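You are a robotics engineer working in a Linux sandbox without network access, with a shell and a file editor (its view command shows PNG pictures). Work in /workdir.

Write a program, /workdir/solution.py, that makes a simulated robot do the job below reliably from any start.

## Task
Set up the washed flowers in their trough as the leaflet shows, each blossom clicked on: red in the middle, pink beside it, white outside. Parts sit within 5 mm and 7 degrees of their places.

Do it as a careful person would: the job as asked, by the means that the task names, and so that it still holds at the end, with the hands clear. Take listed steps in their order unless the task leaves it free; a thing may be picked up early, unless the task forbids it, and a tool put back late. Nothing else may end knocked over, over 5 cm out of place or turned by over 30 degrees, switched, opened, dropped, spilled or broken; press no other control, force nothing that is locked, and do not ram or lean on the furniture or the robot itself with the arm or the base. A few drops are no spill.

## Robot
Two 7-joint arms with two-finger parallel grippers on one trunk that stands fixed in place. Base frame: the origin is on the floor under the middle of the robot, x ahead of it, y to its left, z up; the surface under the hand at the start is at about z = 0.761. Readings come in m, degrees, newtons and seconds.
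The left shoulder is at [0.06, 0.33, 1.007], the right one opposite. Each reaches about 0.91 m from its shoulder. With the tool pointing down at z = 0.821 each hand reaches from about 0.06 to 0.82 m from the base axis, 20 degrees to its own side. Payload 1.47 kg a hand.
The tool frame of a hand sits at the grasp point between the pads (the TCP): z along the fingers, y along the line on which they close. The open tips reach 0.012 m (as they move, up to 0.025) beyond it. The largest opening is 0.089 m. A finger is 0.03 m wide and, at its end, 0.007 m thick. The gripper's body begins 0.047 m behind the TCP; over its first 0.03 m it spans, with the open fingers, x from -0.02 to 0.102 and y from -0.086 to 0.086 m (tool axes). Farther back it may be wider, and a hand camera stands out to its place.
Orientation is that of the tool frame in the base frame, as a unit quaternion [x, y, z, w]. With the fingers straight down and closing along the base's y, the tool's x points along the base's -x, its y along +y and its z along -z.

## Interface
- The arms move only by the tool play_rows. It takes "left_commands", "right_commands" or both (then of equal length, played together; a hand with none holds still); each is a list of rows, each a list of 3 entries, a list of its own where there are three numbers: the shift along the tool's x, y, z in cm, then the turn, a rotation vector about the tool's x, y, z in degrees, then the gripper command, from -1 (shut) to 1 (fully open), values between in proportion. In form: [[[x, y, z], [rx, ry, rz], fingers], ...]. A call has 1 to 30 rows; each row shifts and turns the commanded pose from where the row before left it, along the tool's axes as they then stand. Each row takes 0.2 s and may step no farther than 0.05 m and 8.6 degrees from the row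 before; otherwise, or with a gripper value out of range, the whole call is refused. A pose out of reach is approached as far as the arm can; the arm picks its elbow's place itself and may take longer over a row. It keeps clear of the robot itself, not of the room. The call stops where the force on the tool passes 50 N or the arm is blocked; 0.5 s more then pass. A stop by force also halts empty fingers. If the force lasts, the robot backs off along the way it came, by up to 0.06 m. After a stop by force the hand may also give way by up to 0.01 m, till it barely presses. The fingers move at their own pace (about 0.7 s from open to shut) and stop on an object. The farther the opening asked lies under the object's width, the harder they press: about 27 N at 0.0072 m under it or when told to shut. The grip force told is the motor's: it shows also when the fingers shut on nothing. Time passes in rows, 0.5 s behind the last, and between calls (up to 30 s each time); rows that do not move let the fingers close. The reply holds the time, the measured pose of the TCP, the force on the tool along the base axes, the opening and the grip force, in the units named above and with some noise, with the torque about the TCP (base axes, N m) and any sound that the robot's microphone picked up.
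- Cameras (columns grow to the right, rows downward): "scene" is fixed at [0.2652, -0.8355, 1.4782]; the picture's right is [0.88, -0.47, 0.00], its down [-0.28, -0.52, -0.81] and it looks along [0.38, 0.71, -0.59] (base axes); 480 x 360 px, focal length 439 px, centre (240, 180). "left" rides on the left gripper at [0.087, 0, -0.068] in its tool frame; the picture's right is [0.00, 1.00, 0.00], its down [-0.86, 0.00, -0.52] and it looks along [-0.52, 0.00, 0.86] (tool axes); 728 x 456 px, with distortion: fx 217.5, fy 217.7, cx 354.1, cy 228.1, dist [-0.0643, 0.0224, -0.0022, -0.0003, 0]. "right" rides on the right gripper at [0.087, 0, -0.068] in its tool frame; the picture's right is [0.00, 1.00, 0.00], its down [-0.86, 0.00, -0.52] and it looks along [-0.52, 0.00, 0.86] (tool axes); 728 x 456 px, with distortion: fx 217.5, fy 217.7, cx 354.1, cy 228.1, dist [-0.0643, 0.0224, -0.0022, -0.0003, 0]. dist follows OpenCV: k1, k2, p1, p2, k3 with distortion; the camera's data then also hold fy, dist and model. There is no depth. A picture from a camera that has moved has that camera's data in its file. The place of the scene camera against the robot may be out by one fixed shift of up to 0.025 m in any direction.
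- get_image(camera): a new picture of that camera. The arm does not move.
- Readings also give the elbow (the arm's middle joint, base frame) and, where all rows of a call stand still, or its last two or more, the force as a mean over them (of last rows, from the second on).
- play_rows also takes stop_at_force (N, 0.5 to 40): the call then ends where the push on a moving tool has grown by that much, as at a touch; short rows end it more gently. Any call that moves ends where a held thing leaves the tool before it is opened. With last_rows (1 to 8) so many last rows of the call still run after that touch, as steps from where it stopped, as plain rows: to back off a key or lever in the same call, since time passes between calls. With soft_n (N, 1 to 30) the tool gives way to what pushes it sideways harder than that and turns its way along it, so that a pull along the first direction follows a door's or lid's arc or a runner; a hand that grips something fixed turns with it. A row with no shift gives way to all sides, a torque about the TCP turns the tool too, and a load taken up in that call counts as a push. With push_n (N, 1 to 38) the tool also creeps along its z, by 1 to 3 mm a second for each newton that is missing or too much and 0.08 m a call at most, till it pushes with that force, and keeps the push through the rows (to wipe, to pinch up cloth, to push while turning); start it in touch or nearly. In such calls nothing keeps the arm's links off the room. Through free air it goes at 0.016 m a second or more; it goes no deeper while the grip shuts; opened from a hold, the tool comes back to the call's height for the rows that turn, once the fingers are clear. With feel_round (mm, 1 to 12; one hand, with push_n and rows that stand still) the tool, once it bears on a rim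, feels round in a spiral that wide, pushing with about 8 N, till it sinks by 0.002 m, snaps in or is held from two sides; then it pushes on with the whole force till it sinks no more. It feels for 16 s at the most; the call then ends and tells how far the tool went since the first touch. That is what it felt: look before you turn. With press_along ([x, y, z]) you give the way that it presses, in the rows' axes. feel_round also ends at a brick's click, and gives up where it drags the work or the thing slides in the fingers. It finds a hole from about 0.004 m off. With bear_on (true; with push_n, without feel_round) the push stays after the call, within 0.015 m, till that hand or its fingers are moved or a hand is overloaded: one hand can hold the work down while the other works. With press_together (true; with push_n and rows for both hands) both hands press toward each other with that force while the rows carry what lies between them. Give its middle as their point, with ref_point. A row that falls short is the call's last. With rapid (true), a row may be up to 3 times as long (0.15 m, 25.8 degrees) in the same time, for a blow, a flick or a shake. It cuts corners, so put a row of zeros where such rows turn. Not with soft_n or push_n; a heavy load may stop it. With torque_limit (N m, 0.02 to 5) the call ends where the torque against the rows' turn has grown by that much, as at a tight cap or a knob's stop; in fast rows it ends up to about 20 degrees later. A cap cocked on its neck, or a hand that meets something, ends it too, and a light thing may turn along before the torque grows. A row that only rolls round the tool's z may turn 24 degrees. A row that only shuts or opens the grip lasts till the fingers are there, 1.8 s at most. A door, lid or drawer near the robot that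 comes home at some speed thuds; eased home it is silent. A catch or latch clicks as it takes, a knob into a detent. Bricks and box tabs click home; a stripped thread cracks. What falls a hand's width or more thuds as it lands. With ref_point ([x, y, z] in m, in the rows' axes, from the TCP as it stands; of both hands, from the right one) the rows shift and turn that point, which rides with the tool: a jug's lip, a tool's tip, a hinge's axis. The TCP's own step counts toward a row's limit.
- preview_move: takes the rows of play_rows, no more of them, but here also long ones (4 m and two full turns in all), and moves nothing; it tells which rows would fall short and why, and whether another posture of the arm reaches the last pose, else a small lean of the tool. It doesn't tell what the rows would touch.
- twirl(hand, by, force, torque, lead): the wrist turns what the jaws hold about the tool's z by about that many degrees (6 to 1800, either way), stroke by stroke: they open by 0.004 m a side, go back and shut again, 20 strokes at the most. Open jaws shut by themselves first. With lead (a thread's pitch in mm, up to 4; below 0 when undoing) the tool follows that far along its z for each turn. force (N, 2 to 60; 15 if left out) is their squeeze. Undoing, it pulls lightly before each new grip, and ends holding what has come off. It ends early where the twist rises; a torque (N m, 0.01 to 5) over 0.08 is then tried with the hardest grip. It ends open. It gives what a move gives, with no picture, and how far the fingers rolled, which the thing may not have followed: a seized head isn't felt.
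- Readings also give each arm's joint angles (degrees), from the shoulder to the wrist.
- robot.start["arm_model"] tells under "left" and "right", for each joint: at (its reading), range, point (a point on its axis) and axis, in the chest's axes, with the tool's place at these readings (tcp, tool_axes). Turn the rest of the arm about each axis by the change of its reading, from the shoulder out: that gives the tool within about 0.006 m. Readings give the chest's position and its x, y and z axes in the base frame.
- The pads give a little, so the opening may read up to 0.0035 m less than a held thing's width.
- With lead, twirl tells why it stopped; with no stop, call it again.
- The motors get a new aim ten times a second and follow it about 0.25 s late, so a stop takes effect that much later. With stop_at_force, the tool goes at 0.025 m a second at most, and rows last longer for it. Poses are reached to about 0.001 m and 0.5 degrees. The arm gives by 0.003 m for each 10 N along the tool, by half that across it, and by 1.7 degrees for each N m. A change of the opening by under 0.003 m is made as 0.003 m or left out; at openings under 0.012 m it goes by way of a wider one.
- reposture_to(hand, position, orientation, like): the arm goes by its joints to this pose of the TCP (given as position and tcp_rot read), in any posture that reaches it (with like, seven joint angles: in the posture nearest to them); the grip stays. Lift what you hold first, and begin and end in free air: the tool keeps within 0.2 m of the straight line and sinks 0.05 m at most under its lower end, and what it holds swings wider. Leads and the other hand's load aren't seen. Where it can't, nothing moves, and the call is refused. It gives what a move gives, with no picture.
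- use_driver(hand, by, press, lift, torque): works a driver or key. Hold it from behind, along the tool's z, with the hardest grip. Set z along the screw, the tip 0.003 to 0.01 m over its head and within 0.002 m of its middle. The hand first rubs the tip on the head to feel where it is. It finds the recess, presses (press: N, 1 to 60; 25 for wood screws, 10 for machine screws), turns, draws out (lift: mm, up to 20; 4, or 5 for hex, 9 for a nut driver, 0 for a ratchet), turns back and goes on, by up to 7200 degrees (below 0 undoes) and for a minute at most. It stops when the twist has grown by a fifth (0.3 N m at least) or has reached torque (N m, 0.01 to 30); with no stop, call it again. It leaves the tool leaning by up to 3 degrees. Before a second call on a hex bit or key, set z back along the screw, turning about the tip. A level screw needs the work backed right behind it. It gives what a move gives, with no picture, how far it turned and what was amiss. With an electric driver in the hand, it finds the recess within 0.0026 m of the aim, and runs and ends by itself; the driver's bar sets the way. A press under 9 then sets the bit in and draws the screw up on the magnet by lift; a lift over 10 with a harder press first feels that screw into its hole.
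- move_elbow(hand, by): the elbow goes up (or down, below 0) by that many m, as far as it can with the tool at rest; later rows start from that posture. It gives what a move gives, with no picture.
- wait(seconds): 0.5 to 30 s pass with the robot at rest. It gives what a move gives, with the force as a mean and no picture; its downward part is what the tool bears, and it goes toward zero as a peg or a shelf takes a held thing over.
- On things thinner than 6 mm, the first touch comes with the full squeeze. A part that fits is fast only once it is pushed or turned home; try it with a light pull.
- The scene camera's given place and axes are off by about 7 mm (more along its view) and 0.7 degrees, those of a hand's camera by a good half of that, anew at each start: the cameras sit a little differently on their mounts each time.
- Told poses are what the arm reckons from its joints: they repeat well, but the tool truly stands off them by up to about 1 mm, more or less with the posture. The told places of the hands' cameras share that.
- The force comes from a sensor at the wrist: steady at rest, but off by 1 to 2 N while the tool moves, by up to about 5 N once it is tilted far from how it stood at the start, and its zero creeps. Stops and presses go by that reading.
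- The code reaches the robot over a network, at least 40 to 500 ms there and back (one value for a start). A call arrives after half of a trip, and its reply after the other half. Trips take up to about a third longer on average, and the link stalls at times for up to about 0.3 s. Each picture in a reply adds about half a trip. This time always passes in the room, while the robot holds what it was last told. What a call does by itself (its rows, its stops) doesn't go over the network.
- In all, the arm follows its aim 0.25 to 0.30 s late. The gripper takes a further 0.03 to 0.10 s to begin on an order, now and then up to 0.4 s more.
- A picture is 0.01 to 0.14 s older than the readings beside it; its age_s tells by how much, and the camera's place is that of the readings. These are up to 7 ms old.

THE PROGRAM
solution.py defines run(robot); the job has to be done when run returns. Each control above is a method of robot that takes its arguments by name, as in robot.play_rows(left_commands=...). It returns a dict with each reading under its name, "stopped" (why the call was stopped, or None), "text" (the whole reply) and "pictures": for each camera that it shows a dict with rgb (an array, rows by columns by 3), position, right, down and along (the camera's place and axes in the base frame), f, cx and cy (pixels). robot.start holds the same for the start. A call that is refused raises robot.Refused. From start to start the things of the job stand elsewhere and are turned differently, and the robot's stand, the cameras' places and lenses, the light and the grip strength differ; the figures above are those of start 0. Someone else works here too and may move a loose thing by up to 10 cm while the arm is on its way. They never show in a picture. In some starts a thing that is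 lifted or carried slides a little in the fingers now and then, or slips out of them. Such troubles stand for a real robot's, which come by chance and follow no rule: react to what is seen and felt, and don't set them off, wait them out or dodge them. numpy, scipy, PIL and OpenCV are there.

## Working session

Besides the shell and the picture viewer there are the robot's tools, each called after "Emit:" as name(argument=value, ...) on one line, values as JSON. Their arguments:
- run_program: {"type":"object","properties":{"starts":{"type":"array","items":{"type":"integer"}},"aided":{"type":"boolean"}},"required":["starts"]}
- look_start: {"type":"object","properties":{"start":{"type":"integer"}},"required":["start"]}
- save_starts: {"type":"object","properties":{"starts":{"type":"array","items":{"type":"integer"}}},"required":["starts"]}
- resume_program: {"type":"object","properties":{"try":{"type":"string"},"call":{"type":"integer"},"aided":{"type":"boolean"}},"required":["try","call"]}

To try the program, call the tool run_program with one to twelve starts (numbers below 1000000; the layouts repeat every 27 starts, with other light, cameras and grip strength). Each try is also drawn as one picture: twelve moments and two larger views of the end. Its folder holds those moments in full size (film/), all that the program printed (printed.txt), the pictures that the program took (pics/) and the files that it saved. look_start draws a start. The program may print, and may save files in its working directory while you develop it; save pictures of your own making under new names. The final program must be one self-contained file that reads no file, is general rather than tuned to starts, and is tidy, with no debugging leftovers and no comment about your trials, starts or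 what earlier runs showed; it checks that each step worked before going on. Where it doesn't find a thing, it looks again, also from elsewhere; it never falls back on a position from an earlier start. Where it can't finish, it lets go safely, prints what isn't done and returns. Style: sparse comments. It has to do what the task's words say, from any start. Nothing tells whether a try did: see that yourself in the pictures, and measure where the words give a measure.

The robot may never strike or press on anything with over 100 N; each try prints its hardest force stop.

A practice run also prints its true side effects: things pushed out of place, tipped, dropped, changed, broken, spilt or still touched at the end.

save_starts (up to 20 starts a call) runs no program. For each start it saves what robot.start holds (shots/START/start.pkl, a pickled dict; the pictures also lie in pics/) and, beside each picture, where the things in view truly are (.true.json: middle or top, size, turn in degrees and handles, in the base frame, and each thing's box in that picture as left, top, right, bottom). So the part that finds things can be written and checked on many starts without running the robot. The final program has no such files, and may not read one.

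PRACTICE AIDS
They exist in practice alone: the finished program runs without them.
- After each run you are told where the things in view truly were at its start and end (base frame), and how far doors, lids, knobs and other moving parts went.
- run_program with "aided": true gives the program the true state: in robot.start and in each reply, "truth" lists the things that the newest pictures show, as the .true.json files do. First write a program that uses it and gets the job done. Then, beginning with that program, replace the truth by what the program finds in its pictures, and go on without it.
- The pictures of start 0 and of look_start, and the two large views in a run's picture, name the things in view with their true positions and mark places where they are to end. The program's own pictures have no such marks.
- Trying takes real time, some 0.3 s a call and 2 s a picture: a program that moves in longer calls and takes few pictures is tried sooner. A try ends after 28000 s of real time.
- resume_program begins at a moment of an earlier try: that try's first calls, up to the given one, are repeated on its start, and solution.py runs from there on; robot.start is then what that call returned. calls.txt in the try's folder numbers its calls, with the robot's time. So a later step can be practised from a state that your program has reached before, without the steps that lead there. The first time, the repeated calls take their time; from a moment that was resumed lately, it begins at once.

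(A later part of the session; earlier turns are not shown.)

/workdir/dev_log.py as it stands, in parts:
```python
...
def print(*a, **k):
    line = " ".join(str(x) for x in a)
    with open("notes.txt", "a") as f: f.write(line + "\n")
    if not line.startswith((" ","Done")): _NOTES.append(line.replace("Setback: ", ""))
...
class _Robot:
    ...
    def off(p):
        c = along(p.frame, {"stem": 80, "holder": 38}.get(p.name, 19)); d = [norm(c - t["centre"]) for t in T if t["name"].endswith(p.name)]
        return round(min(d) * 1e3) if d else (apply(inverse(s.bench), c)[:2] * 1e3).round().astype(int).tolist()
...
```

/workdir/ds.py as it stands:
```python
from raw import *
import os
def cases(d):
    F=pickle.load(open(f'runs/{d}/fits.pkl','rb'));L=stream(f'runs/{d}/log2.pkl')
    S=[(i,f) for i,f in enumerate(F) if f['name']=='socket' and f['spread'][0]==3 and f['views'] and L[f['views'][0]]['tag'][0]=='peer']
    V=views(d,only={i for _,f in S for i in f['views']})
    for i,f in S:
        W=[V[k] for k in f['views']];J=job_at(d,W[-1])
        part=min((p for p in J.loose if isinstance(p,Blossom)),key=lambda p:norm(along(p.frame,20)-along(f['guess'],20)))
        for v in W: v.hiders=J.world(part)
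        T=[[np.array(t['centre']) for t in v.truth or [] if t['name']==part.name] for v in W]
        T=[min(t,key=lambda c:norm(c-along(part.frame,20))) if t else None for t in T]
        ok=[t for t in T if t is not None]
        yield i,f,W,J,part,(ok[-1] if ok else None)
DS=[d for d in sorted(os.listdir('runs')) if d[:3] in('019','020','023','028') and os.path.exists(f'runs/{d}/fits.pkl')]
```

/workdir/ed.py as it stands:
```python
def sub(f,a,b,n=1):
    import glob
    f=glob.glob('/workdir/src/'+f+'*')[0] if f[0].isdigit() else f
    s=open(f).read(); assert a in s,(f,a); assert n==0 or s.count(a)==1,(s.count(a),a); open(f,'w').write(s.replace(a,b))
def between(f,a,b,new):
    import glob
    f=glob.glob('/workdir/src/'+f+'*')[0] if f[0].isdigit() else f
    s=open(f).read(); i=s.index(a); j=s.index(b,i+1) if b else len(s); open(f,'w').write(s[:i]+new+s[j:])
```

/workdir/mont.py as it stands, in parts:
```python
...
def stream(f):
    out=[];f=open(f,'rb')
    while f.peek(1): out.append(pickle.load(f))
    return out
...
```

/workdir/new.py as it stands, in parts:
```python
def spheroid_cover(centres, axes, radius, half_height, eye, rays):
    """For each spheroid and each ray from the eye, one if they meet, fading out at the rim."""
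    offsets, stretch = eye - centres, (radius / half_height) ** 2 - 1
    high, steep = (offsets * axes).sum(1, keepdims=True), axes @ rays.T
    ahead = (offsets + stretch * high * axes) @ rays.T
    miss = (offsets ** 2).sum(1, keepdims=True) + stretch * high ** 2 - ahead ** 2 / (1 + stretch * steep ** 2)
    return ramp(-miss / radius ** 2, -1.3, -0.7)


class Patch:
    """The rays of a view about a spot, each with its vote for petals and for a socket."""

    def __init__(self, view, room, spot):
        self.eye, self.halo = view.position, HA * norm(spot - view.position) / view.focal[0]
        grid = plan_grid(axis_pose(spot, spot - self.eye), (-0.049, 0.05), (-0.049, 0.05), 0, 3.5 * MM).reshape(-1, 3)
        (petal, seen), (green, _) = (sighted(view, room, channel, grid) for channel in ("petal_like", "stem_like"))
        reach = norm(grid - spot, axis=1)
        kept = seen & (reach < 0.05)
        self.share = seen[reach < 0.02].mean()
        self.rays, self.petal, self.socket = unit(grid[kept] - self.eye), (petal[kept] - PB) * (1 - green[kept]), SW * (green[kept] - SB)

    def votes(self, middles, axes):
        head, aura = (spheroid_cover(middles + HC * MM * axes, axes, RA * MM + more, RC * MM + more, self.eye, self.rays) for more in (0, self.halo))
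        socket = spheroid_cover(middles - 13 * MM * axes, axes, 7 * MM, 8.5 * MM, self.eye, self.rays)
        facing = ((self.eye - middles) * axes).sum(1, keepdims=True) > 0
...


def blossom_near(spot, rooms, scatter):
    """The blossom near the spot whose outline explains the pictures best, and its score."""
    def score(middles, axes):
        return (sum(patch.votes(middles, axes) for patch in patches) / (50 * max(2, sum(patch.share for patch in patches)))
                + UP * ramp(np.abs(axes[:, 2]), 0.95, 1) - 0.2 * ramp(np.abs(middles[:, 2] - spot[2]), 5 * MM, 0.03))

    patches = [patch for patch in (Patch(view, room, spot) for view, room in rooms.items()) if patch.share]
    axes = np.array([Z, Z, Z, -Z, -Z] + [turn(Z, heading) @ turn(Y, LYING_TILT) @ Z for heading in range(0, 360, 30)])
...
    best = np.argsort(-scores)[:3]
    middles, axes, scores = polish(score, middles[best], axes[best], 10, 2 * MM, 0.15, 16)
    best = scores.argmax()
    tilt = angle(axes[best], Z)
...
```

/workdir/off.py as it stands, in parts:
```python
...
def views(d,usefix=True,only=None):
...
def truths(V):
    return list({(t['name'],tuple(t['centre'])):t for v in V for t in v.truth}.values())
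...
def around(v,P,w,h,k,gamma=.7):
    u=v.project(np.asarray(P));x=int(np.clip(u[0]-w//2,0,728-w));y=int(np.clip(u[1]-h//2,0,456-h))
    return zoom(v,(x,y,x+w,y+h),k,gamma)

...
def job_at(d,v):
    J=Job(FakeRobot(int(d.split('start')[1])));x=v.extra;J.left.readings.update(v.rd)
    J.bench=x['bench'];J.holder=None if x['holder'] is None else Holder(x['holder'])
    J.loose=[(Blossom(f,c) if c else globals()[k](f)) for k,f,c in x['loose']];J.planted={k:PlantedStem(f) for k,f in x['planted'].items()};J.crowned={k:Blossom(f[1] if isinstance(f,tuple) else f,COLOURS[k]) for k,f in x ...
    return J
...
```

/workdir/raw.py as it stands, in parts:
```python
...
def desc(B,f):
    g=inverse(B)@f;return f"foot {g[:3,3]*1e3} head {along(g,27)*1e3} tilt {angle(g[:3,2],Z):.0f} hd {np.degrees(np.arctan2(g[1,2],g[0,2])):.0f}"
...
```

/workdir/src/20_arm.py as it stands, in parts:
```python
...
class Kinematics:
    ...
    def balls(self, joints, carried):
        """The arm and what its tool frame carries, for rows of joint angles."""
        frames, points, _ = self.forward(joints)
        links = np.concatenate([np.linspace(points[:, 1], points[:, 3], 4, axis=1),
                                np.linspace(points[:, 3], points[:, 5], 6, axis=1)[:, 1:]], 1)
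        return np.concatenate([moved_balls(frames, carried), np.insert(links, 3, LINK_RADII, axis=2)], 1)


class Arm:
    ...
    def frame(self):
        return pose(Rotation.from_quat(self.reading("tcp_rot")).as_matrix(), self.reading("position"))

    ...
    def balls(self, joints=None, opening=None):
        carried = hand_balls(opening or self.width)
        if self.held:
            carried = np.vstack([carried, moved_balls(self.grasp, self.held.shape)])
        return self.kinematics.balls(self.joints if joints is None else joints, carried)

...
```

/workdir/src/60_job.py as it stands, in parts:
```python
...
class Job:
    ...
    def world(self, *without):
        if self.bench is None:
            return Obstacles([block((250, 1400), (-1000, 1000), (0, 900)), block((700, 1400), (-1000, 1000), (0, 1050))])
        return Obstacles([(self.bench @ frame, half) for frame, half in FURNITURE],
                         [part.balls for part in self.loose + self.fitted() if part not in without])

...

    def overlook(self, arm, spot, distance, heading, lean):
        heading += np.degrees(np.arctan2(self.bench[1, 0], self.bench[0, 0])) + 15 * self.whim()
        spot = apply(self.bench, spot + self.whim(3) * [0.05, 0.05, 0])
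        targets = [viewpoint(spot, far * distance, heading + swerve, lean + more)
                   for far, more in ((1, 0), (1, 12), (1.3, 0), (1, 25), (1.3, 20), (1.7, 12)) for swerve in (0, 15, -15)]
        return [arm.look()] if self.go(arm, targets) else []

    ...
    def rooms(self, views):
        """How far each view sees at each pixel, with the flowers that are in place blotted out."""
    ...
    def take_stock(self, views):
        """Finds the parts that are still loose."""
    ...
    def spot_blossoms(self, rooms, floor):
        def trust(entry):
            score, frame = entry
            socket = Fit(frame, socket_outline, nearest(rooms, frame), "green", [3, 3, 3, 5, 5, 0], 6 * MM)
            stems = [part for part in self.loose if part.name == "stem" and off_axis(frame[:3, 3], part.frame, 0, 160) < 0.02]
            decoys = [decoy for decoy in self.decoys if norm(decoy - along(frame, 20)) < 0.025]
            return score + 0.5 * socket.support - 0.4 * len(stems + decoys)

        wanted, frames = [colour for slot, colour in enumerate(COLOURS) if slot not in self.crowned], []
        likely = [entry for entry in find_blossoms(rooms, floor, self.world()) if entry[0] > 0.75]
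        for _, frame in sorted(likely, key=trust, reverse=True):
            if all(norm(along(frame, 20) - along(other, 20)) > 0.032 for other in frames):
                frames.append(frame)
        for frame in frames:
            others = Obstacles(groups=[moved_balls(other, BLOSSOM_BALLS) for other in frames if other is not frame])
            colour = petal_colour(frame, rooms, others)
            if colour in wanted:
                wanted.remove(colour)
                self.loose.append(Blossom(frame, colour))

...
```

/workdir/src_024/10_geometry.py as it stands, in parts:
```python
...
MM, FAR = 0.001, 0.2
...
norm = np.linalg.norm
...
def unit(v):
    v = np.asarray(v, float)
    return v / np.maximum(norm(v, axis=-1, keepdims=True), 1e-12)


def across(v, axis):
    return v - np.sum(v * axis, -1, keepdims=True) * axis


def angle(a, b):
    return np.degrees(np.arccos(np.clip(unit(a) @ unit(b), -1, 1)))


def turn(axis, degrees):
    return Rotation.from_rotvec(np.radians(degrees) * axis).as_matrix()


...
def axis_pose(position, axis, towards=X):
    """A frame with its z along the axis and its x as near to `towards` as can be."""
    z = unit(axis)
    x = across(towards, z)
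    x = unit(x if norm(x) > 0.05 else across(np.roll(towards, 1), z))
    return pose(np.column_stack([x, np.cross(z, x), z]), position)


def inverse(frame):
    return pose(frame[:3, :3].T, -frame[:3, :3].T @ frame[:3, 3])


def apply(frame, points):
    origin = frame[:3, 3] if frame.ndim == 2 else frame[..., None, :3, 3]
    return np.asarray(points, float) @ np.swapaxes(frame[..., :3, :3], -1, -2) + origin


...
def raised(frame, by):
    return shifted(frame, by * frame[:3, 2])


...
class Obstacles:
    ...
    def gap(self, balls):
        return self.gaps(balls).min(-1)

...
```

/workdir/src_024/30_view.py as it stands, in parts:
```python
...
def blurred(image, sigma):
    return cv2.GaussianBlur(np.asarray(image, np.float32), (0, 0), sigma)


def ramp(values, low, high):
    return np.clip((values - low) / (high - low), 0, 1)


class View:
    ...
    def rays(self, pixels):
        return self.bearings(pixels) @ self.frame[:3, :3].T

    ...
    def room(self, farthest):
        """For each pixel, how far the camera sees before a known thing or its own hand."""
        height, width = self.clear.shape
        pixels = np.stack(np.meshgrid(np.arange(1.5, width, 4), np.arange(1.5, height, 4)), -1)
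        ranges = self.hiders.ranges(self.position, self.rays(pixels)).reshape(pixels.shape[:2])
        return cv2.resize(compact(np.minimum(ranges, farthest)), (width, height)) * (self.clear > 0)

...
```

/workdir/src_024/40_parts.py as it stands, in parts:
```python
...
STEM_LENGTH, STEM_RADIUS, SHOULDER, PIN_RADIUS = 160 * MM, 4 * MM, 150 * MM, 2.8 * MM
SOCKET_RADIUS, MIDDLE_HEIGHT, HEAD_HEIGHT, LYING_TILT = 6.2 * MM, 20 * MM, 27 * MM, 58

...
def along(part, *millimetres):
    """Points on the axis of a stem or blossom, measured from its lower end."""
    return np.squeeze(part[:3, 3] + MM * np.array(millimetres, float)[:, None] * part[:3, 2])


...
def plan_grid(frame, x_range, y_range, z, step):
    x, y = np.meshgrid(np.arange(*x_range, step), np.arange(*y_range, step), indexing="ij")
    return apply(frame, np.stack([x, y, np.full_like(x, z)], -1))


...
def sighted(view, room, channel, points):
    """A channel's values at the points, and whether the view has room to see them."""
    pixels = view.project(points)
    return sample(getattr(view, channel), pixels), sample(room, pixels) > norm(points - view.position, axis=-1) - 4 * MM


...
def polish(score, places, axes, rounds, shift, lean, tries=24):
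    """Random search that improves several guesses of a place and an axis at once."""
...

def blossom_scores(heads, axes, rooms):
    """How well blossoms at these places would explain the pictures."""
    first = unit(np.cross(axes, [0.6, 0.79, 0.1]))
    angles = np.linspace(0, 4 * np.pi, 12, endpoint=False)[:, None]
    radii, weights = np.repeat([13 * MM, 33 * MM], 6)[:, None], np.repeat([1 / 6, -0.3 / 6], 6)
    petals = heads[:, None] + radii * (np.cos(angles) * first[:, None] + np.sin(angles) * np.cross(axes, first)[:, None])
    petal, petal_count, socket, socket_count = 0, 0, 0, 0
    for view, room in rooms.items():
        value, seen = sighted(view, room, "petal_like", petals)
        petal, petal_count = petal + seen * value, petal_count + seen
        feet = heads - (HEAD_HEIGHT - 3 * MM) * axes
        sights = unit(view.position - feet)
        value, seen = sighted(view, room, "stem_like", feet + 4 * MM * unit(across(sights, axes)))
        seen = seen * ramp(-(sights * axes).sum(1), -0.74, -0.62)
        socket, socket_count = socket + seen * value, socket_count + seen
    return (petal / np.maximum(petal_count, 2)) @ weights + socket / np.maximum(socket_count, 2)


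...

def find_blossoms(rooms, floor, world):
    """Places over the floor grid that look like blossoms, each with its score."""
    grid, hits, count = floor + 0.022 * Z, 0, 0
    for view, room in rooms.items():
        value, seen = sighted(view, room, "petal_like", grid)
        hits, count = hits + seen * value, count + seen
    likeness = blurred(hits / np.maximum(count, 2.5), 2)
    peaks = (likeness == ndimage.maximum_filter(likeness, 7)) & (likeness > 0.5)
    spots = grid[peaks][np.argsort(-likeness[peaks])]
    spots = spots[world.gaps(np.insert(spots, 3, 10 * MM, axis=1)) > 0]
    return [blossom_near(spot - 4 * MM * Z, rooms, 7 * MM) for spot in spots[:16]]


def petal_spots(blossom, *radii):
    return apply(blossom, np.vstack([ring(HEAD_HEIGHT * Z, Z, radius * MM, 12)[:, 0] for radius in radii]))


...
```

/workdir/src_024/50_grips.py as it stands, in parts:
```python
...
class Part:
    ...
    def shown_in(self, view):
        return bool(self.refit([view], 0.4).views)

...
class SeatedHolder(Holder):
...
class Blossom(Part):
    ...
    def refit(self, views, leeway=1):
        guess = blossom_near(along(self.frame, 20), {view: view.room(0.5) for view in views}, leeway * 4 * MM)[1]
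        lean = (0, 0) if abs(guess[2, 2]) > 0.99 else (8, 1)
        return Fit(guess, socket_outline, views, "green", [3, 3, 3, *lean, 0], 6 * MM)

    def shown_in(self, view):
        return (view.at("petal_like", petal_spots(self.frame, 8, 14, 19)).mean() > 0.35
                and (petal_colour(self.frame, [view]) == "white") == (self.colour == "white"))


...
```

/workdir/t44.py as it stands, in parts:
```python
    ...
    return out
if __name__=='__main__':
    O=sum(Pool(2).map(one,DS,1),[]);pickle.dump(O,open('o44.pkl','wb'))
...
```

```bash
cd /workdir && cat > e.py <<'EOF'
from ed import *
between('40','def blossom_scores(','def find_blossoms(','''def spheroid_cover(centres, axes, radius, half_height, eye, rays):
    """For each spheroid and each ray from the eye, one if they meet, fading out at the rim."""
    offsets, stretch = eye - centres, (radius / half_height) ** 2 - 1
    high, steep = (offsets * axes).sum(1, keepdims=True), axes @ rays.T
    ahead = (offsets + stretch * high * axes) @ rays.T
    miss = (offsets ** 2).sum(1, keepdims=True) + stretch * high ** 2 - ahead ** 2 / (1 + stretch * steep ** 2)
    return ramp(-miss / radius ** 2, -1.3, -0.7)


class Patch:
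    """The rays of a view about a spot, each with its vote for petals and for a socket."""

    def __init__(self, view, room, spot):
        self.eye = view.position
        self.blur = 6 * norm(spot - self.eye) / view.focal[0]
        grid = plan_grid(axis_pose(spot, spot - self.eye), (-0.049, 0.05), (-0.049, 0.05), 0, 3.5 * MM)
        (petal, seen), (green, _) = (sighted(view, room, channel, grid) for channel in ("petal_like", "stem_like"))
        radii = norm(grid - spot, axis=-1)
        kept, self.share = seen & (radii < 0.05), seen[radii < 0.02].mean()
        self.rays = unit(grid[kept] - self.eye)
        self.petal, self.socket = 0.02 * ((petal - 0.6) * (1 - green))[kept], 0.14 * (green - 0.25)[kept]

    def votes(self, middles, axes):
        heads = middles + (HEAD_HEIGHT - MIDDLE_HEIGHT) * axes
        head, aura = (spheroid_cover(heads, axes, 0.022 + more, 0.012 + more, self.eye, self.rays) for more in (0, self.blur))
        socket = spheroid_cover(middles - 0.014 * axes, axes, 7 * MM, 8 * MM, self.eye, self.rays)
        facing = ((self.eye - middles) * axes).sum(1, keepdims=True) > 0
        return aura @ self.petal + (socket * (1 - head * facing)) @ self.socket


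def blossom_scores(middles, axes, patches):
    """How well blossoms at these places would explain the pictures."""
    return sum(patch.votes(middles, axes) for patch in patches) / max(1, sum(patch.share for patch in patches))


def blossom_near(spot, rooms, scatter):
    """The likeliest blossom with its middle near the spot, and its score."""
    def score(middles, axes):
        return (blossom_scores(middles, axes, patches) + 0.05 * ramp(np.abs(axes[:, 2]), 0.95, 1)
                - 0.2 * ramp(np.abs(middles[:, 2] - spot[2]), 5 * MM, 0.03))

    patches = [Patch(view, room, spot) for view, room in rooms.items()]
    axes = np.array([Z] * 3 + [-Z] * 2 + [turn(Z, heading) @ turn(Y, LYING_TILT) @ Z for heading in range(0, 360, 30)])
    middles, axes, scores = polish(score, np.tile(spot, (len(axes), 1)), axes, 6, scatter, 0.15, 16)
    best = np.argsort(-scores)[:3]
    middles, axes, scores = polish(score, middles[best], axes[best], 10, 2 * MM, 0.15, 16)
    middle, axis = middles[scores.argmax()], axes[scores.argmax()]
    settling = next((rest - angle(axis, Z) for rest in (0, LYING_TILT, 180) if abs(rest - angle(axis, Z)) < 24), 0)
    return scores.max(), raised(axis_pose(middle, turn(unit(np.cross(Z, axis)), settling) @ axis, Z), -MIDDLE_HEIGHT)


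''')
sub('40','27 * MM, 58','27 * MM, 56')
sub('50','else (8, 1)','else (3, 1)')
EOF
python e.py; cat > t46.py <<'EOF'
from ds import *
from multiprocessing import Pool
def one(d):
    L=stream(f'runs/{d}/log2.pkl');T=[i for i,e in enumerate(L) if e['tag'][0]=='overlook'];G=[]
    for i in T:
        if not G or (L[i]['side']=='left' and L[G[-1][-1]]['side']=='right'): G.append([])
        G[-1].append(i)
    out=[]
    for g in G:
        V=views(d,only=set(g)|{g[-1]+1});W=[V[i] for i in g]
        if g[-1]+1>=len(V) or not W[0].truth: continue
        J=job_at(d,V[g[-1]+1]);J.loose=[p for p in J.loose if not isinstance(p,Blossom)]
        floor=plan_grid(J.bench, (-0.3, 0.3), (-0.56, 0.58), 0, 4 * MM);R=J.rooms(W);t=time.process_time()
        E=find_blossoms(R,floor,J.world());t=time.process_time()-t
        TT=[t for t in truths(W) if 'blossom' in t['name'] and t['centre'][2]<J.bench[2,3]+.1]
        TT=[t for k,t in enumerate(TT) if all(norm(np.subtract(t['centre'],u['centre']))>.005 for u in TT[:k])]
        res=[]
        for x in TT:
            near=[(s,norm(along(f,19)-x['centre']),f) for s,f in E if norm(along(f,19)-x['centre'])<.032]
            s,e,f=max(near,key=lambda n:n[0]) if near else (0,.099,np.eye(4))
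            res.append(f"{x['name'][0]}{s:.1f}/{e*1e3:.0f}"+(f"@{angle(f[:3,2],Z):.0f}" if f[2,2]<.99 else ''))
        dec=[s for s,f in E if all(norm(along(f,19)-x['centre'])>.032 for x in TT)]
        out.append(f"{d[9:]} "+' '.join(res)+f" D{max(dec,default=0):.2f} t{t:.0f}")
    return out
if __name__=='__main__':
    for o in Pool(2).map(one,[d for d in DS if d[:3]!='023'],1): print(' | '.join(o))
EOF
time python t46.py
```

```text
132 w1.1/2 p1.4/1 r1.3/2 p1.4/3 w1.1/1 D1.19 t2 | 132 w1.1/3 w1.6/1@180 D0.90 t2 | 132 w1.6/1@180 D0.72 t1
137 w1.0/3 p1.1/2 r1.5/1 p1.2/1 w0.9/1 D0.91 t3 | 137 w1.1/3 p1.1/3 r1.5/1 p1.2/2 w0.9/1 D0.90 t2
146 w1.1/1 p1.3/2 r1.4/0 p1.2/2 w1.0/1 D0.65 t3 | 146 w1.1/1 p1.3/2 r1.4/0 p1.1/2 w0.9/1 D1.12 t2
155 w1.0/1 p1.2/2 r1.4/2 p1.2/1 w0.9/0 D0.72 t3
157 w1.0/1 p1.3/1 r1.5/2 p1.2/2 w1.0/1 D1.74 t3
159 w0.8/1 p1.4/2 r1.1/2 p1.3/3 w1.0/1 D1.04 t3
160 w1.0/3 p1.2/3 r1.3/2 p1.3/4 w1.0/2 D0.64 t3 | 160 w1.0/4 p1.2/3 r1.4/1 p1.3/3 w1.0/2 D0.17 t2
163 w0.7/1 p1.3/2 r1.4/1 p1.1/3 w0.8/1 D0.91 t3 | 163 w0.8/1 p1.2/3 r1.3/1 p1.0/2 w0.8/2 D1.22 t2 | 163 w0.7/1 w0.8/1 D1.22 t2
165 w1.0/1 p1.2/3 r1.4/1 p1.1/1 w1.0/1 D0.57 t2
166 w1.1/0 p1.2/2 r1.5/1 p1.1/1 w1.0/2 D1.50 t3 | 166 w1.0/1 p1.2/3 r1.5/1@180 p1.2/2 w1.1/1 D1.43 t2
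167 w1.2/1 p1.2/1 r1.5/1 p1.5/1 w1.0/1 D0.71 t2
168 w1.0/0 p1.2/1 r1.5/1 p1.3/1 w1.0/2 D1.31 t2 | 168 w1.0/2 p1.1/2 r1.4/1 p1.3/2 w0.9/1 D1.04 t2 | 168 w1.0/1 p2.0/2@180 p1.4/2 w0.9/2 D1.10 t2 | 168 w1.1/0 p1.9/2@180 p1.1/2 w1.0/1 D1.17 t2
178 w1.0/2 p1.3/2 r1.6/1 p1.1/1 w1.1/1 D1.68 t2
211 w1.1/1 p1.3/1 r1.4/1 p1.3/1 w1.0/1 D1.70 t3 | 211 w0.9/1 w0.9/2 D0.99 t2
212 w1.1/1 p1.2/1 r1.4/4@56 p1.4/2 w1.1/1 D1.06 t2 | 212 w1.0/1 p1.2/2 r1.6/24@56 p1.3/3 w1.0/1 D1.05 t2
214 w0.8/3 p1.1/1 r1.5/1 p1.2/3 w1.1/2 D0.99 t4
215 w1.1/1 p1.2/3 r1.4/1 p1.2/1 w1.0/0 D1.35 t2 | 215 w1.2/1 p1.2/3 r1.4/2 p1.2/1 w1.0/1 D0.36 t2
217 w1.1/3 p1.2/2 r1.3/3 p1.2/1 w1.0/2 D0.64 t3 | 217 w1.0/3 p1.3/2 r1.4/1 p1.2/1 w0.9/2 D1.06 t2
218 w0.9/3 p1.1/2 r1.5/2 p1.1/2 w0.9/1 D1.01 t2 | 218 w1.0/3 p1.0/3 r1.4/2 p1.2/2 w0.8/1 D0.85 t2 | 218 w1.1/3 p1.2/3 r1.5/1 p1.2/2 w0.8/2 D1.00 t2 | 218 w0.9/4 p1.0/2 r1.5/1 p1.2/3 w0.9/1 D0.95 t2 | 218 w1.0/3 p1.1/3 r1.6/1@180 p1.2/2 w0.9/1 D0.97 t2
real	1m12.202s
user	2m2.768s
sys	0m9.250s
```

```bash
cd /workdir && python - <<'EOF'
from ed import *
sub('40','max(1, sum(patch.share for patch in patches))','max(sum(patch.share for patch in patches), len(patches) ** 0.5)')
sub('60','entry[0] > 0.75]','entry[0] > 0.4]')
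EOF
cat > t46.py <<'EOF'
from ds import *
import off
from multiprocessing import Pool
old=off.find_blossoms;E=[]
def fb(*a): E[:]=old(*a);return list(E)
off.find_blossoms=fb
def one(d):
    L=stream(f'runs/{d}/log2.pkl');T=[i for i,e in enumerate(L) if e['tag'][0]=='overlook'];G=[]
    for i in T:
        if not G or (L[i]['side']=='left' and L[G[-1][-1]]['side']=='right'): G.append([])
        G[-1].append(i)
    out=[]
    for g in G:
        V=views(d,only=set(g)|{g[-1]+1});W=[V[i] for i in g]
        if g[-1]+1>=len(V): continue
        J=job_at(d,W[-1])
        if J.holder: J.holder=SeatedHolder(J.holder.frame)
        J.take_stock(W)
        TT=[(t['name'],t['centre']) for t in truths(W)] if W[0].truth else [(p.name,along(p.frame,19)) for p in job_at(d,V[g[-1]+1]).loose]
        res=[];Bl=[p for p in J.loose if isinstance(p,Blossom)]
        for p in Bl:
            e=min([norm(along(p.frame,19)-c) for n,c in TT if n==p.name],default=.999);s=[s for s,f in E if f is p.frame][0]
            if e>.005 or s<.8 or p.frame[2,2]<.99: res.append(f"{p.name[0]}{s:.1f}/{e*1e3:.0f}"+(f"@{angle(p.frame[:3,2],Z):.0f}" if p.frame[2,2]<.99 else ''))
        dec=[s for s,f in E if all(norm(along(f,19)-along(p.frame,19))>.032 for p in Bl)]
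        out.append(' '.join(res)+' MISSING'*(5-len(Bl)-len(J.crowned))+f" D{max(dec,default=0):.1f}")
    return d[9:],out
if __name__=='__main__':
    for d,o in Pool(2).map(one,[d for d in DS if d.startswith(tuple(sys.argv[1:]) or '0')],1): print(d,' |'.join(o))
EOF
time timeout 570 python t46.py
```

```text
132  D0.9 |w1.6/1@180 D0.7 |w1.6/1@180 D0.6
137  D0.8 | D0.9
146  D0.7 | D0.7
155  D0.7
157  D1.3
159  D0.9
160  D0.4 | D0.1
163 w0.8/1 w0.7/1 D0.9 |w0.8/1 w0.8/2 D1.0 |w0.8/1 w0.7/1 D1.0
165  D0.6
166 w1.3/216@56 D1.1 |r1.5/1@180 w1.4/214@56 D1.1
167  D0.7
168  D1.1 | D1.0 |p2.0/2@180 D1.1 |p1.9/2@180 D1.1
178  D1.4
189  D1.0 |r1.4/10 D0.9 | D0.5
196 r1.4/5 p1.2/5 D1.1
197  D1.0 |p1.4/5 w0.9/9 D0.7 |w1.7/3@180 D0.7 |w1.0/7@56 D0.7
198 p1.2/9 D1.0
199 p1.1/8 w0.8/9 w0.6/4 D0.8 |p1.1/5 p1.1/8 w0.6/5 w1.0/208@56 D0.7
201 p1.3/7 D0.9 |r1.5/5 p1.3/7 D0.9 |r1.3/6 D0.8
202 r1.4/6 p1.1/5 p1.0/5 w0.7/3 w0.7/6 D0.7
203 p1.3/5 w1.2/12 D0.8 |r1.7/5@180 MISSING D0.3 |r1.7/999@180 p1.4/5 p1.3/95 w1.2/6 MISSING D0.3 |r1.6/999@180 p1.4/5 p1.4/99 w1.2/5 MISSING D0.2 |r1.6/999@180 p1.4/5 MISSING D0.2 |r1.7/999@180 p1.3/97 w0.5/225 D0.2 |r1.7/999@180 p1.3/99 w1.1/6 w0.5/205@56 D0.2 |r1.4/999@180 MISSING D0.3 |r1.6/999@180 MISSING D0.2 |r1.7/4@180 p1.4/6 MISSING D0.3 |r1.4/8@56 p1.3/5 w0.9/6 D0.2
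204 p1.2/6 D1.1
206 p1.2/7 r1.2/7@56 D0.9
207 r1.6/6 p1.3/5 w0.9/5 D0.8
208 r1.4/5 D0.7 |w1.2/6 D0.6
211  D1.3 |w1.0/297@56 D1.0
212 r1.4/4@56 D0.7 |r1.6/4@56 D0.4
214  D1.0
215  D0.6 | D0.3
217  D0.6 | D0.9
218  D0.9 |w0.8/1 D0.8 | D1.0 | D1.0 |r1.6/1@180 D0.9
real	4m25.200s
user	8m21.938s
sys	0m1.282s
```

```bash
cd /workdir && python - <<'EOF'
from ed import *
sub('40','0.02 * ((petal - 0.6) * (1 - green))[kept], 0.14 * (green - 0.25)[kept]','0.02 * (petal - 0.6)[kept], 0.16 * (green - 1.3 * blurred(green, 3.5) - 0.15)[kept]')
sub('40','''        return aura @ self.petal + (socket * (1 - head * facing)) @ self.socket''','''        socket *= 1 - head * facing
        return (aura * (1 - socket)) @ self.petal + socket @ self.socket''')
sub('t46.py','''        dec=[s for s,f in E if''','''        dec=[(round(s,1),*(apply(inverse(J.bench),f[:3,3])*100).round().astype(int).tolist()) for s,f in E if''')
sub('t46.py','''f" D{max(dec,default=0):.1f}"''','''(' D%s@%d,%d,%d'%max(dec) if dec and max(dec)[0]>.6 else '')''')
sub('t46.py','e>.005','e>(.005 if W[0].truth else .012)')
EOF
time timeout 570 python t46.py; echo "" > new.py; L=1 python t44.py | cut -c1-130 | awk 'NR<6 || $7!=$12'
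```

```text
132  D0.9@10,-45,3 |w1.6/1@180 D0.7@11,-47,2 |w1.6/2@180
137  D0.8@11,-45,2 | D0.9@12,-44,2
146  D0.7@1,-8,0 | D0.7@4,4,0
155  D0.7@2,-8,0
157  D1.3@10,-45,2
159  D0.9@13,-46,2
160  |
163  D0.9@6,0,-1 | D1.0@12,-54,1 |w0.8/0 D1.0@12,-48,1
165 
166  D1.3@10,-46,2 |r1.6/1@180 D1.4@11,-45,2
167  D0.7@6,-6,-1
168  D1.1@11,-51,1 | D1.0@12,-28,1 |p2.0/2@180 D1.1@12,-28,1 |p1.9/2@180 D1.1@11,-48,1
178  D1.4@11,-49,1
189  D1.0@10,-45,1 | D0.9@9,-45,1 |
196  D1.1@10,-45,2
197  D1.0@6,-4,-1 | D0.7@6,2,-1 |w1.8/3@180 D0.7@5,6,1 |w1.1/7@56
198  D1.0@11,-45,2
199 w0.6/4 D0.8@14,-46,1 |w0.7/5 w0.7/3 D1.0@13,-44,2
201  D0.9@13,-48,1 | D0.9@13,-46,2 | D0.8@13,-46,1
202 w0.7/6 D0.7@5,4,-1
203  D0.8@2,-7,0 |r1.7/5@180 MISSING |r1.7/999@180 p1.4/95 MISSING |r1.7/999@180 p1.4/99 MISSING |r1.7/999@180 MISSING |r1.8/999@180 p1.4/96 w0.5/225 |r1.7/999@180 p1.4/99 w0.4/191 |r1.5/999@180 MISSING |r1.6/999@180 MISSING |r1.7/3@180 MISSING |r1.4/7@56
204  D1.1@11,-44,1
206  D0.9@12,-25,1
207  D0.8@14,-49,2
208  D0.7@11,-49,1 |
211  D1.3@9,-45,2 |w1.0/299@56 D1.0@12,-26,1
212 r1.6/3@56 D0.7@1,-9,0 |r1.7/5@56
214  D1.0@6,4,0
215  |
217  | D0.9@13,-53,1
218  D0.9@11,-46,2 | D0.8@12,-45,2 | D1.0@13,-46,2 | D1.0@13,-48,1 |r1.6/1@180 D0.9@11,-45,2
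201 cpu 0.09649909410447766
red 18 err [0.86 1.74 1.75] foot [1.15 1.76 2.1 ] tilt [0. 0. 0.] score [1.46 1.48 1.63 1.79] dz -0.0007
pink 38 err [1.37 2.42 3.8 ] foot [1.37 2.41 2.95] tilt [0. 0. 0.] score [1.34 1.45 1.54 1.73] dz -0.001
white 39 err [1.41 2.47 3.32] foot [1.32 2.43 3.74] tilt [0. 0. 0.] score [0.99 1.15 1.33 1.47] dz -0.001
upright lost 1
019 132 120 w 2 old 59 2 2 | new 56 2 1.25 diff 12
020 166 86 r 2 old 59 1 2 | new 56 3 1.39 diff 3
020 168 119 p 2 old 58 3 2 | new 56 2 1.55 diff 12
023 197 96 w 2 old 55 ? 0 | new 95 ? 0.18 diff 143
023 197 97 w 3 old 0 ? 0 | new 56 ? 0.02 diff 56
023 197 117 w 2 old 66 ? 2 | new 56 ? 1.09 diff 10
023 197 118 w 2 old 67 ? 2 | new 56 ? 0.92 diff 49
023 197 119 w 3 old 42 ? 3 | new 56 ? 0.75 diff 27
023 197 120 w 2 old 0 ? 2 | new 56 ? 0.9 diff 56
023 197 152 w 2 old 67 ? 2 | new 56 ? 1.02 diff 22
023 203 63 r 2 old 66 ? 1 | new 0 ? 0.05 diff 66
023 203 64 r 3 old 65 ? 1 | new 56 ? -0.1 diff 116
023 203 65 r 4 old 60 ? 1 | new 180 ? -0.13 diff 120
023 203 183 r 2 old 55 ? 1 | new 56 ? 1.07 diff 16
023 203 184 r 3 old 39 ? 2 | new 56 ? 1.24 diff 18
023 203 185 r 2 old 0 ? 1 | new 56 ? 1.41 diff 56
023 203 186 r 3 old 0 ? 1 | new 56 ? 1.35 diff 56
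023 203 187 r 4 old 51 ? 1 | new 56 ? 1.27 diff 22
023 203 202 r 2 old 62 ? 2 | new 56 ? 1.6 diff 10
028 212 84 r 2 old 58 4 2 | new 56 3 1.74 diff 8
028 217 87 p 2 old 58 13 1 | new 0 1 1.47 diff 58
028 218 121 r 2 old 58 11 1 | new 56 2 1.45 diff 2
028 218 122 r 3 old 58 3 2 | new 56 1 1.57 diff 14
028 218 123 r 2 old 0 9 0 | new 56 3 1.08 diff 56
028 218 124 r 3 old 60 5 1 | new 56 1 1.07 diff 12
028 218 125 r 4 old 58 2 2 | new 56 1 1.07 diff 4
real	4m13.326s
user	8m0.078s
sys	0m1.208s
```

```bash
cd /workdir && python - <<'EOF'
from ed import *
sub('40','''    return [blossom_near(spot - 4 * MM * Z, rooms, 7 * MM) for spot in spots[:16]]
''','''    finds = [blossom_near(spot - 4 * MM * Z, rooms, 7 * MM) for spot in spots[:16]]
    return [(score, frame) for score, frame in finds if score > 0.45 and world.gap(np.array([(*along(frame, 20), 5 * MM)])) > 0]
''')
sub('60','''        likely = [entry for entry in find_blossoms(rooms, floor, self.world()) if entry[0] > 0.4]
        for _, frame in sorted(likely, key=trust, reverse=True):''','''        for _, frame in sorted(find_blossoms(rooms, floor, self.world()), key=trust, reverse=True):''')
EOF
cat > t47.py <<'EOF'
from ds import *
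import off
old=off.find_blossoms;E=[]
def fb(*a): E[:]=old(*a);return list(E)
off.find_blossoms=fb
d='023_start203'
L=stream(f'runs/{d}/log2.pkl');T=[i for i,e in enumerate(L) if e['tag'][0]=='overlook'];G=[]
for i in T:
    if not G or (L[i]['side']=='left' and L[G[-1][-1]]['side']=='right'): G.append([])
    G[-1].append(i)
ims=[]
for g in (G[1],G[2]):
    V=views(d,only=set(g));W=[V[i] for i in g];J=job_at(d,W[-1]);J.holder=SeatedHolder(J.holder.frame);J.take_stock(W)
    for s,f in E: print(round(s,2),desc(J.bench,f),[p.name for p in J.loose if p.frame is f])
    print()
    for v in W[-7:-3]:
        im,dr=around(v,apply(J.bench,(-.04,-.26,.02)),240,200,2)
        for s,f in E: dr(petal_spots(f,22),(0,255,255) if any(p.frame is f for p in J.loose) else (255,0,0),r=2)
        ims.append(im)
grid(ims,4)
EOF
python t47.py
```

```text
1.36 foot [ -16.08 -143.38   -0.57] head [ -16.08 -143.38   26.43] tilt 0 hd 117 ['pink blossom']
1.41 foot [ -85.6  -208.98   -0.92] head [ -85.6  -208.98   26.08] tilt 0 hd 117 ['pink blossom']
1.73 foot [ -28.14 -289.19   39.12] head [ -28.14 -289.19   12.12] tilt 180 hd -63 ['red blossom']
1.69 foot [ -27.9  -290.56   38.47] head [ -27.9  -290.56   11.47] tilt 180 hd -63 []
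1.24 foot [  49.66 -242.73   -1.23] head [  49.66 -242.73   25.77] tilt 0 hd 117 ['white blossom']

1.45 foot [ -16.35 -143.52   -0.87] head [ -16.35 -143.52   26.13] tilt 0 hd 113 ['pink blossom']
1.36 foot [ -85.38 -209.89   -1.29] head [ -85.38 -209.89   25.71] tilt 0 hd 113 ['pink blossom']
1.71 foot [ -18.57 -285.49   38.92] head [ -18.57 -285.49   11.92] tilt 180 hd -67 ['red blossom']
1.68 foot [ -17.08 -284.39   38.95] head [ -17.08 -284.39   11.95] tilt 180 hd -67 []
1.25 foot [  49.2  -242.26   -1.62] head [  49.2  -242.26   25.38] tilt 0 hd 113 ['white blossom']
```

View /workdir/v/a.png

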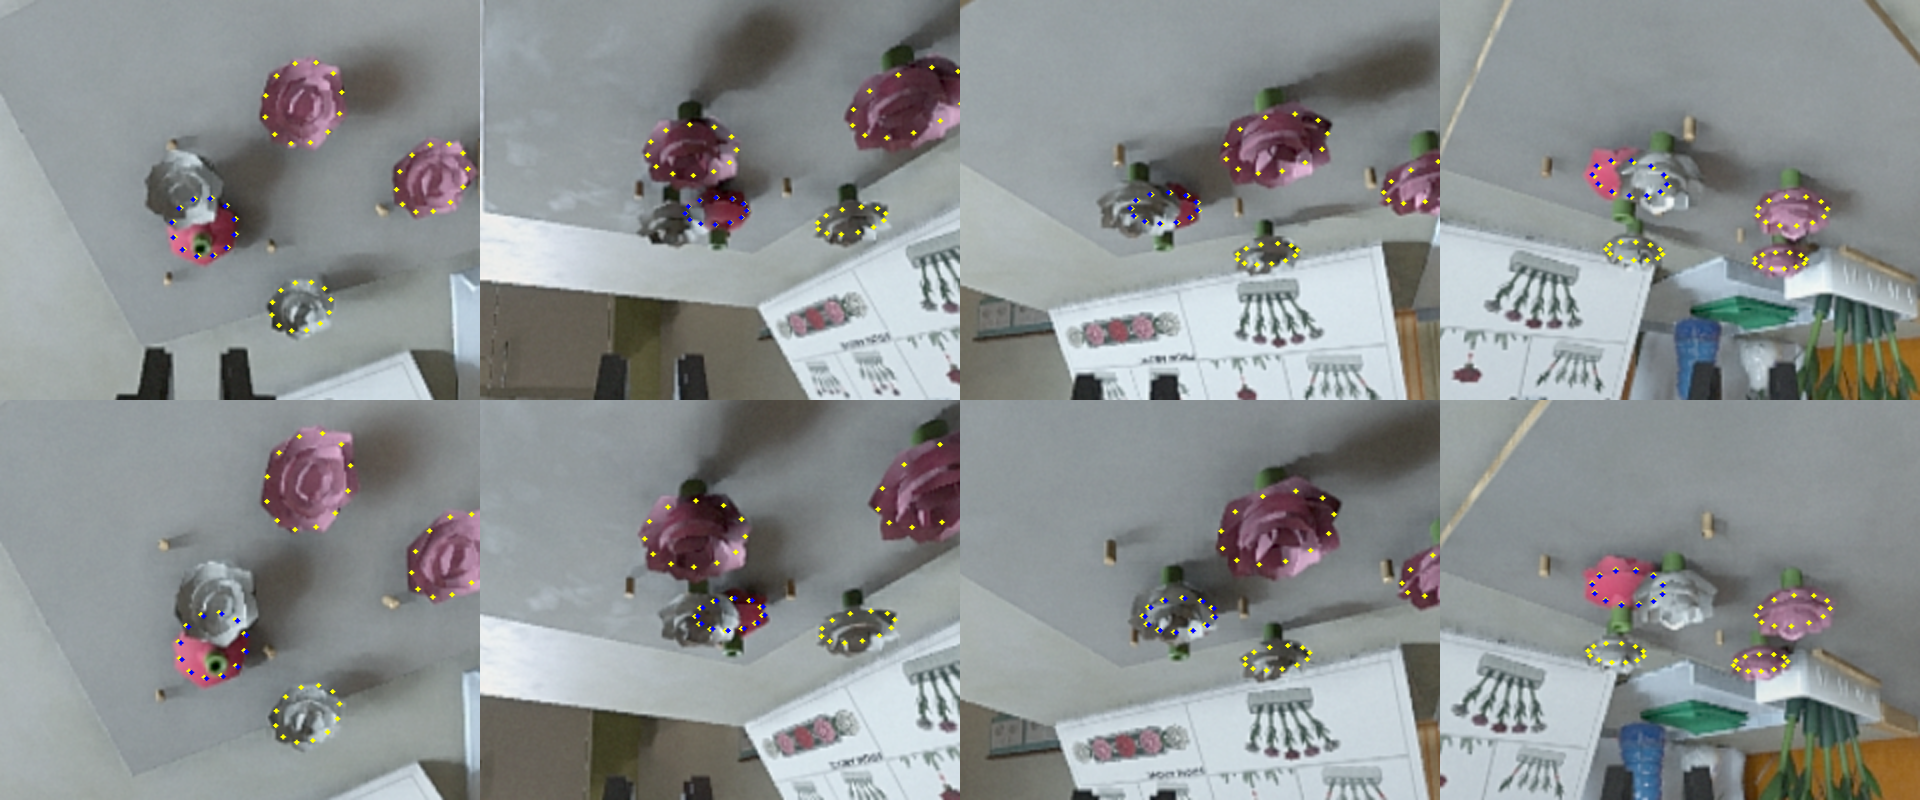

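```bash
cd /workdir && python - <<'EOF'
from ed import *
sub('40','- 0.2 * ramp(np.abs(middles[:, 2] - spot[2]), 5 * MM, 0.03))','- ramp(norm(middles - spot, axis=1), 0.014, 0.03))')
EOF
python t47.py; cat > t48.py <<'EOF'
from ds import *
from multiprocessing import Pool
def one(d):
    L=stream(f'runs/{d}/log2.pkl');T=[i for i,e in enumerate(L) if e['tag'][0]=='take'];V=views(d,only=set(T));out=[]
    for i in T:
        v=V[i];J=job_at(d,v);tip=raised(v.tool,.05)[:3,3]
        part=min(J.loose,key=lambda p:norm(p.balls[:,:3]-tip,axis=1).min())
        if not isinstance(part,Blossom): continue
        v.hiders=J.world(part);m=along(part.frame,20);P=Patch(v,v.room(.5),m)
        s=P.votes(m[None],part.frame[None,:3,2])[0]
        b,g=blossom_near(m,{v:v.room(.5)},5*MM)
        px=norm(across(along(g,27)-along(part.frame,27),unit(m-v.position)))*1e3
        e=min([norm(along(part.frame,19)-t['centre'])*1e3 for t in v.truth or [] if t['name']==part.name],default=-1)
        out.append((d[9:],i,part.name[0],round(angle(part.frame[:3,2],Z)),round(e),part.shown_in(v),round(s,2),round(P.share,2),round(b-s,2),round(px)))
    return out
if __name__=='__main__':
    O=sum(Pool(2).map(one,DS,1),[]);print(len(O),np.percentile([o[6:] for o in O],[2,10,50,90,98],axis=0).T)
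    for o in O:
        if o[3] or o[4]>5 or not o[5] or o[6]<.55 or o[8]>.3 or o[9]>6: print(*o)
EOF
python t48.py
```

```text
1.36 foot [ -16.08 -143.38   -0.57] head [ -16.08 -143.38   26.43] tilt 0 hd 117 ['pink blossom']
1.41 foot [ -85.6  -208.98   -0.92] head [ -85.6  -208.98   26.08] tilt 0 hd 117 ['pink blossom']
1.66 foot [ -24.24 -293.28   37.53] head [ -33.45 -284.29   13.79] tilt 152 hd 136 ['red blossom']
1.6 foot [ -23.7 -290.9   37.9] head [ -34.96 -293.74   13.52] tilt 155 hd -166 []
1.24 foot [  49.66 -242.73   -1.23] head [  49.66 -242.73   25.77] tilt 0 hd 117 ['white blossom']

1.45 foot [ -16.35 -143.52   -0.87] head [ -16.35 -143.52   26.13] tilt 0 hd 113 ['pink blossom']
1.36 foot [ -85.38 -209.89   -1.29] head [ -85.38 -209.89   25.71] tilt 0 hd 113 ['pink blossom']
1.62 foot [ -20.59 -287.57   39.18] head [ -20.59 -287.57   12.18] tilt 180 hd -67 ['red blossom']
1.53 foot [ -11.39 -288.74   33.41] head [ -28.11 -272.78   19.45] tilt 121 hd 136 []
1.25 foot [  49.2  -242.26   -1.62] head [  49.2  -242.26   25.38] tilt 0 hd 113 ['white blossom']

179 [[-0.34  0.68  1.09  1.37  1.53]
 [ 0.96  1.    1.    1.    1.  ]
 [ 0.05  0.06  0.1   0.27  0.86]
 [ 0.    0.    1.    5.    8.44]]
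132 102 w 0 61 True -0.65 1.0 0.83 20
132 124 w 180 7 True 0.55 0.88 0.93 7
132 143 w 180 6 True 0.61 0.9 0.64 6
132 146 w 59 2 True 0.79 1.0 0.17 2
163 125 w 0 1 True 0.38 1.0 0.12 2
166 81 r 0 88 False -1.95 1.0 0.75 9
166 98 r 180 4 True 1.23 0.95 0.3 3
166 101 r 59 1 True 1.52 1.0 0.19 2
168 96 p 0 96 False -1.72 1.0 0.9 20
168 135 p 180 1 True 2.16 1.0 0.16 2
168 138 p 58 3 True 1.6 1.0 0.18 3
168 146 w 0 2 True 0.47 1.0 0.11 2
168 151 w 0 2 True 0.66 1.0 0.12 8
197 134 w 0 -1 True 0.48 1.0 0.12 2
197 139 w 180 -1 True 0.88 0.95 0.38 5
197 142 w 66 -1 True 1.05 1.0 0.14 2
197 146 w 42 -1 True 0.68 1.0 0.38 8
197 149 w 0 -1 True -0.1 1.0 1.26 7
197 175 w 67 -1 True 0.76 1.0 0.31 5
202 86 w 0 -1 True 0.47 1.0 0.18 5
202 91 w 0 -1 True 0.5 1.0 0.15 2
203 94 r 180 -1 True 0.64 1.0 1.52 7
203 215 r 180 -1 True 1.42 0.96 0.25 2
203 219 r 39 -1 True 1.0 1.0 0.31 4
203 241 r 62 -1 True 1.36 1.0 0.25 8
211 124 w 0 1 True 0.45 1.0 0.12 2
212 89 r 58 4 True 1.64 1.0 0.12 5
218 123 r 0 95 False -2.06 1.0 0.8 18
218 141 r 180 3 True 1.51 1.0 0.29 0
218 145 r 58 3 True 1.18 1.0 0.15 6
218 150 r 58 2 True 1.32 1.0 0.09 2
```

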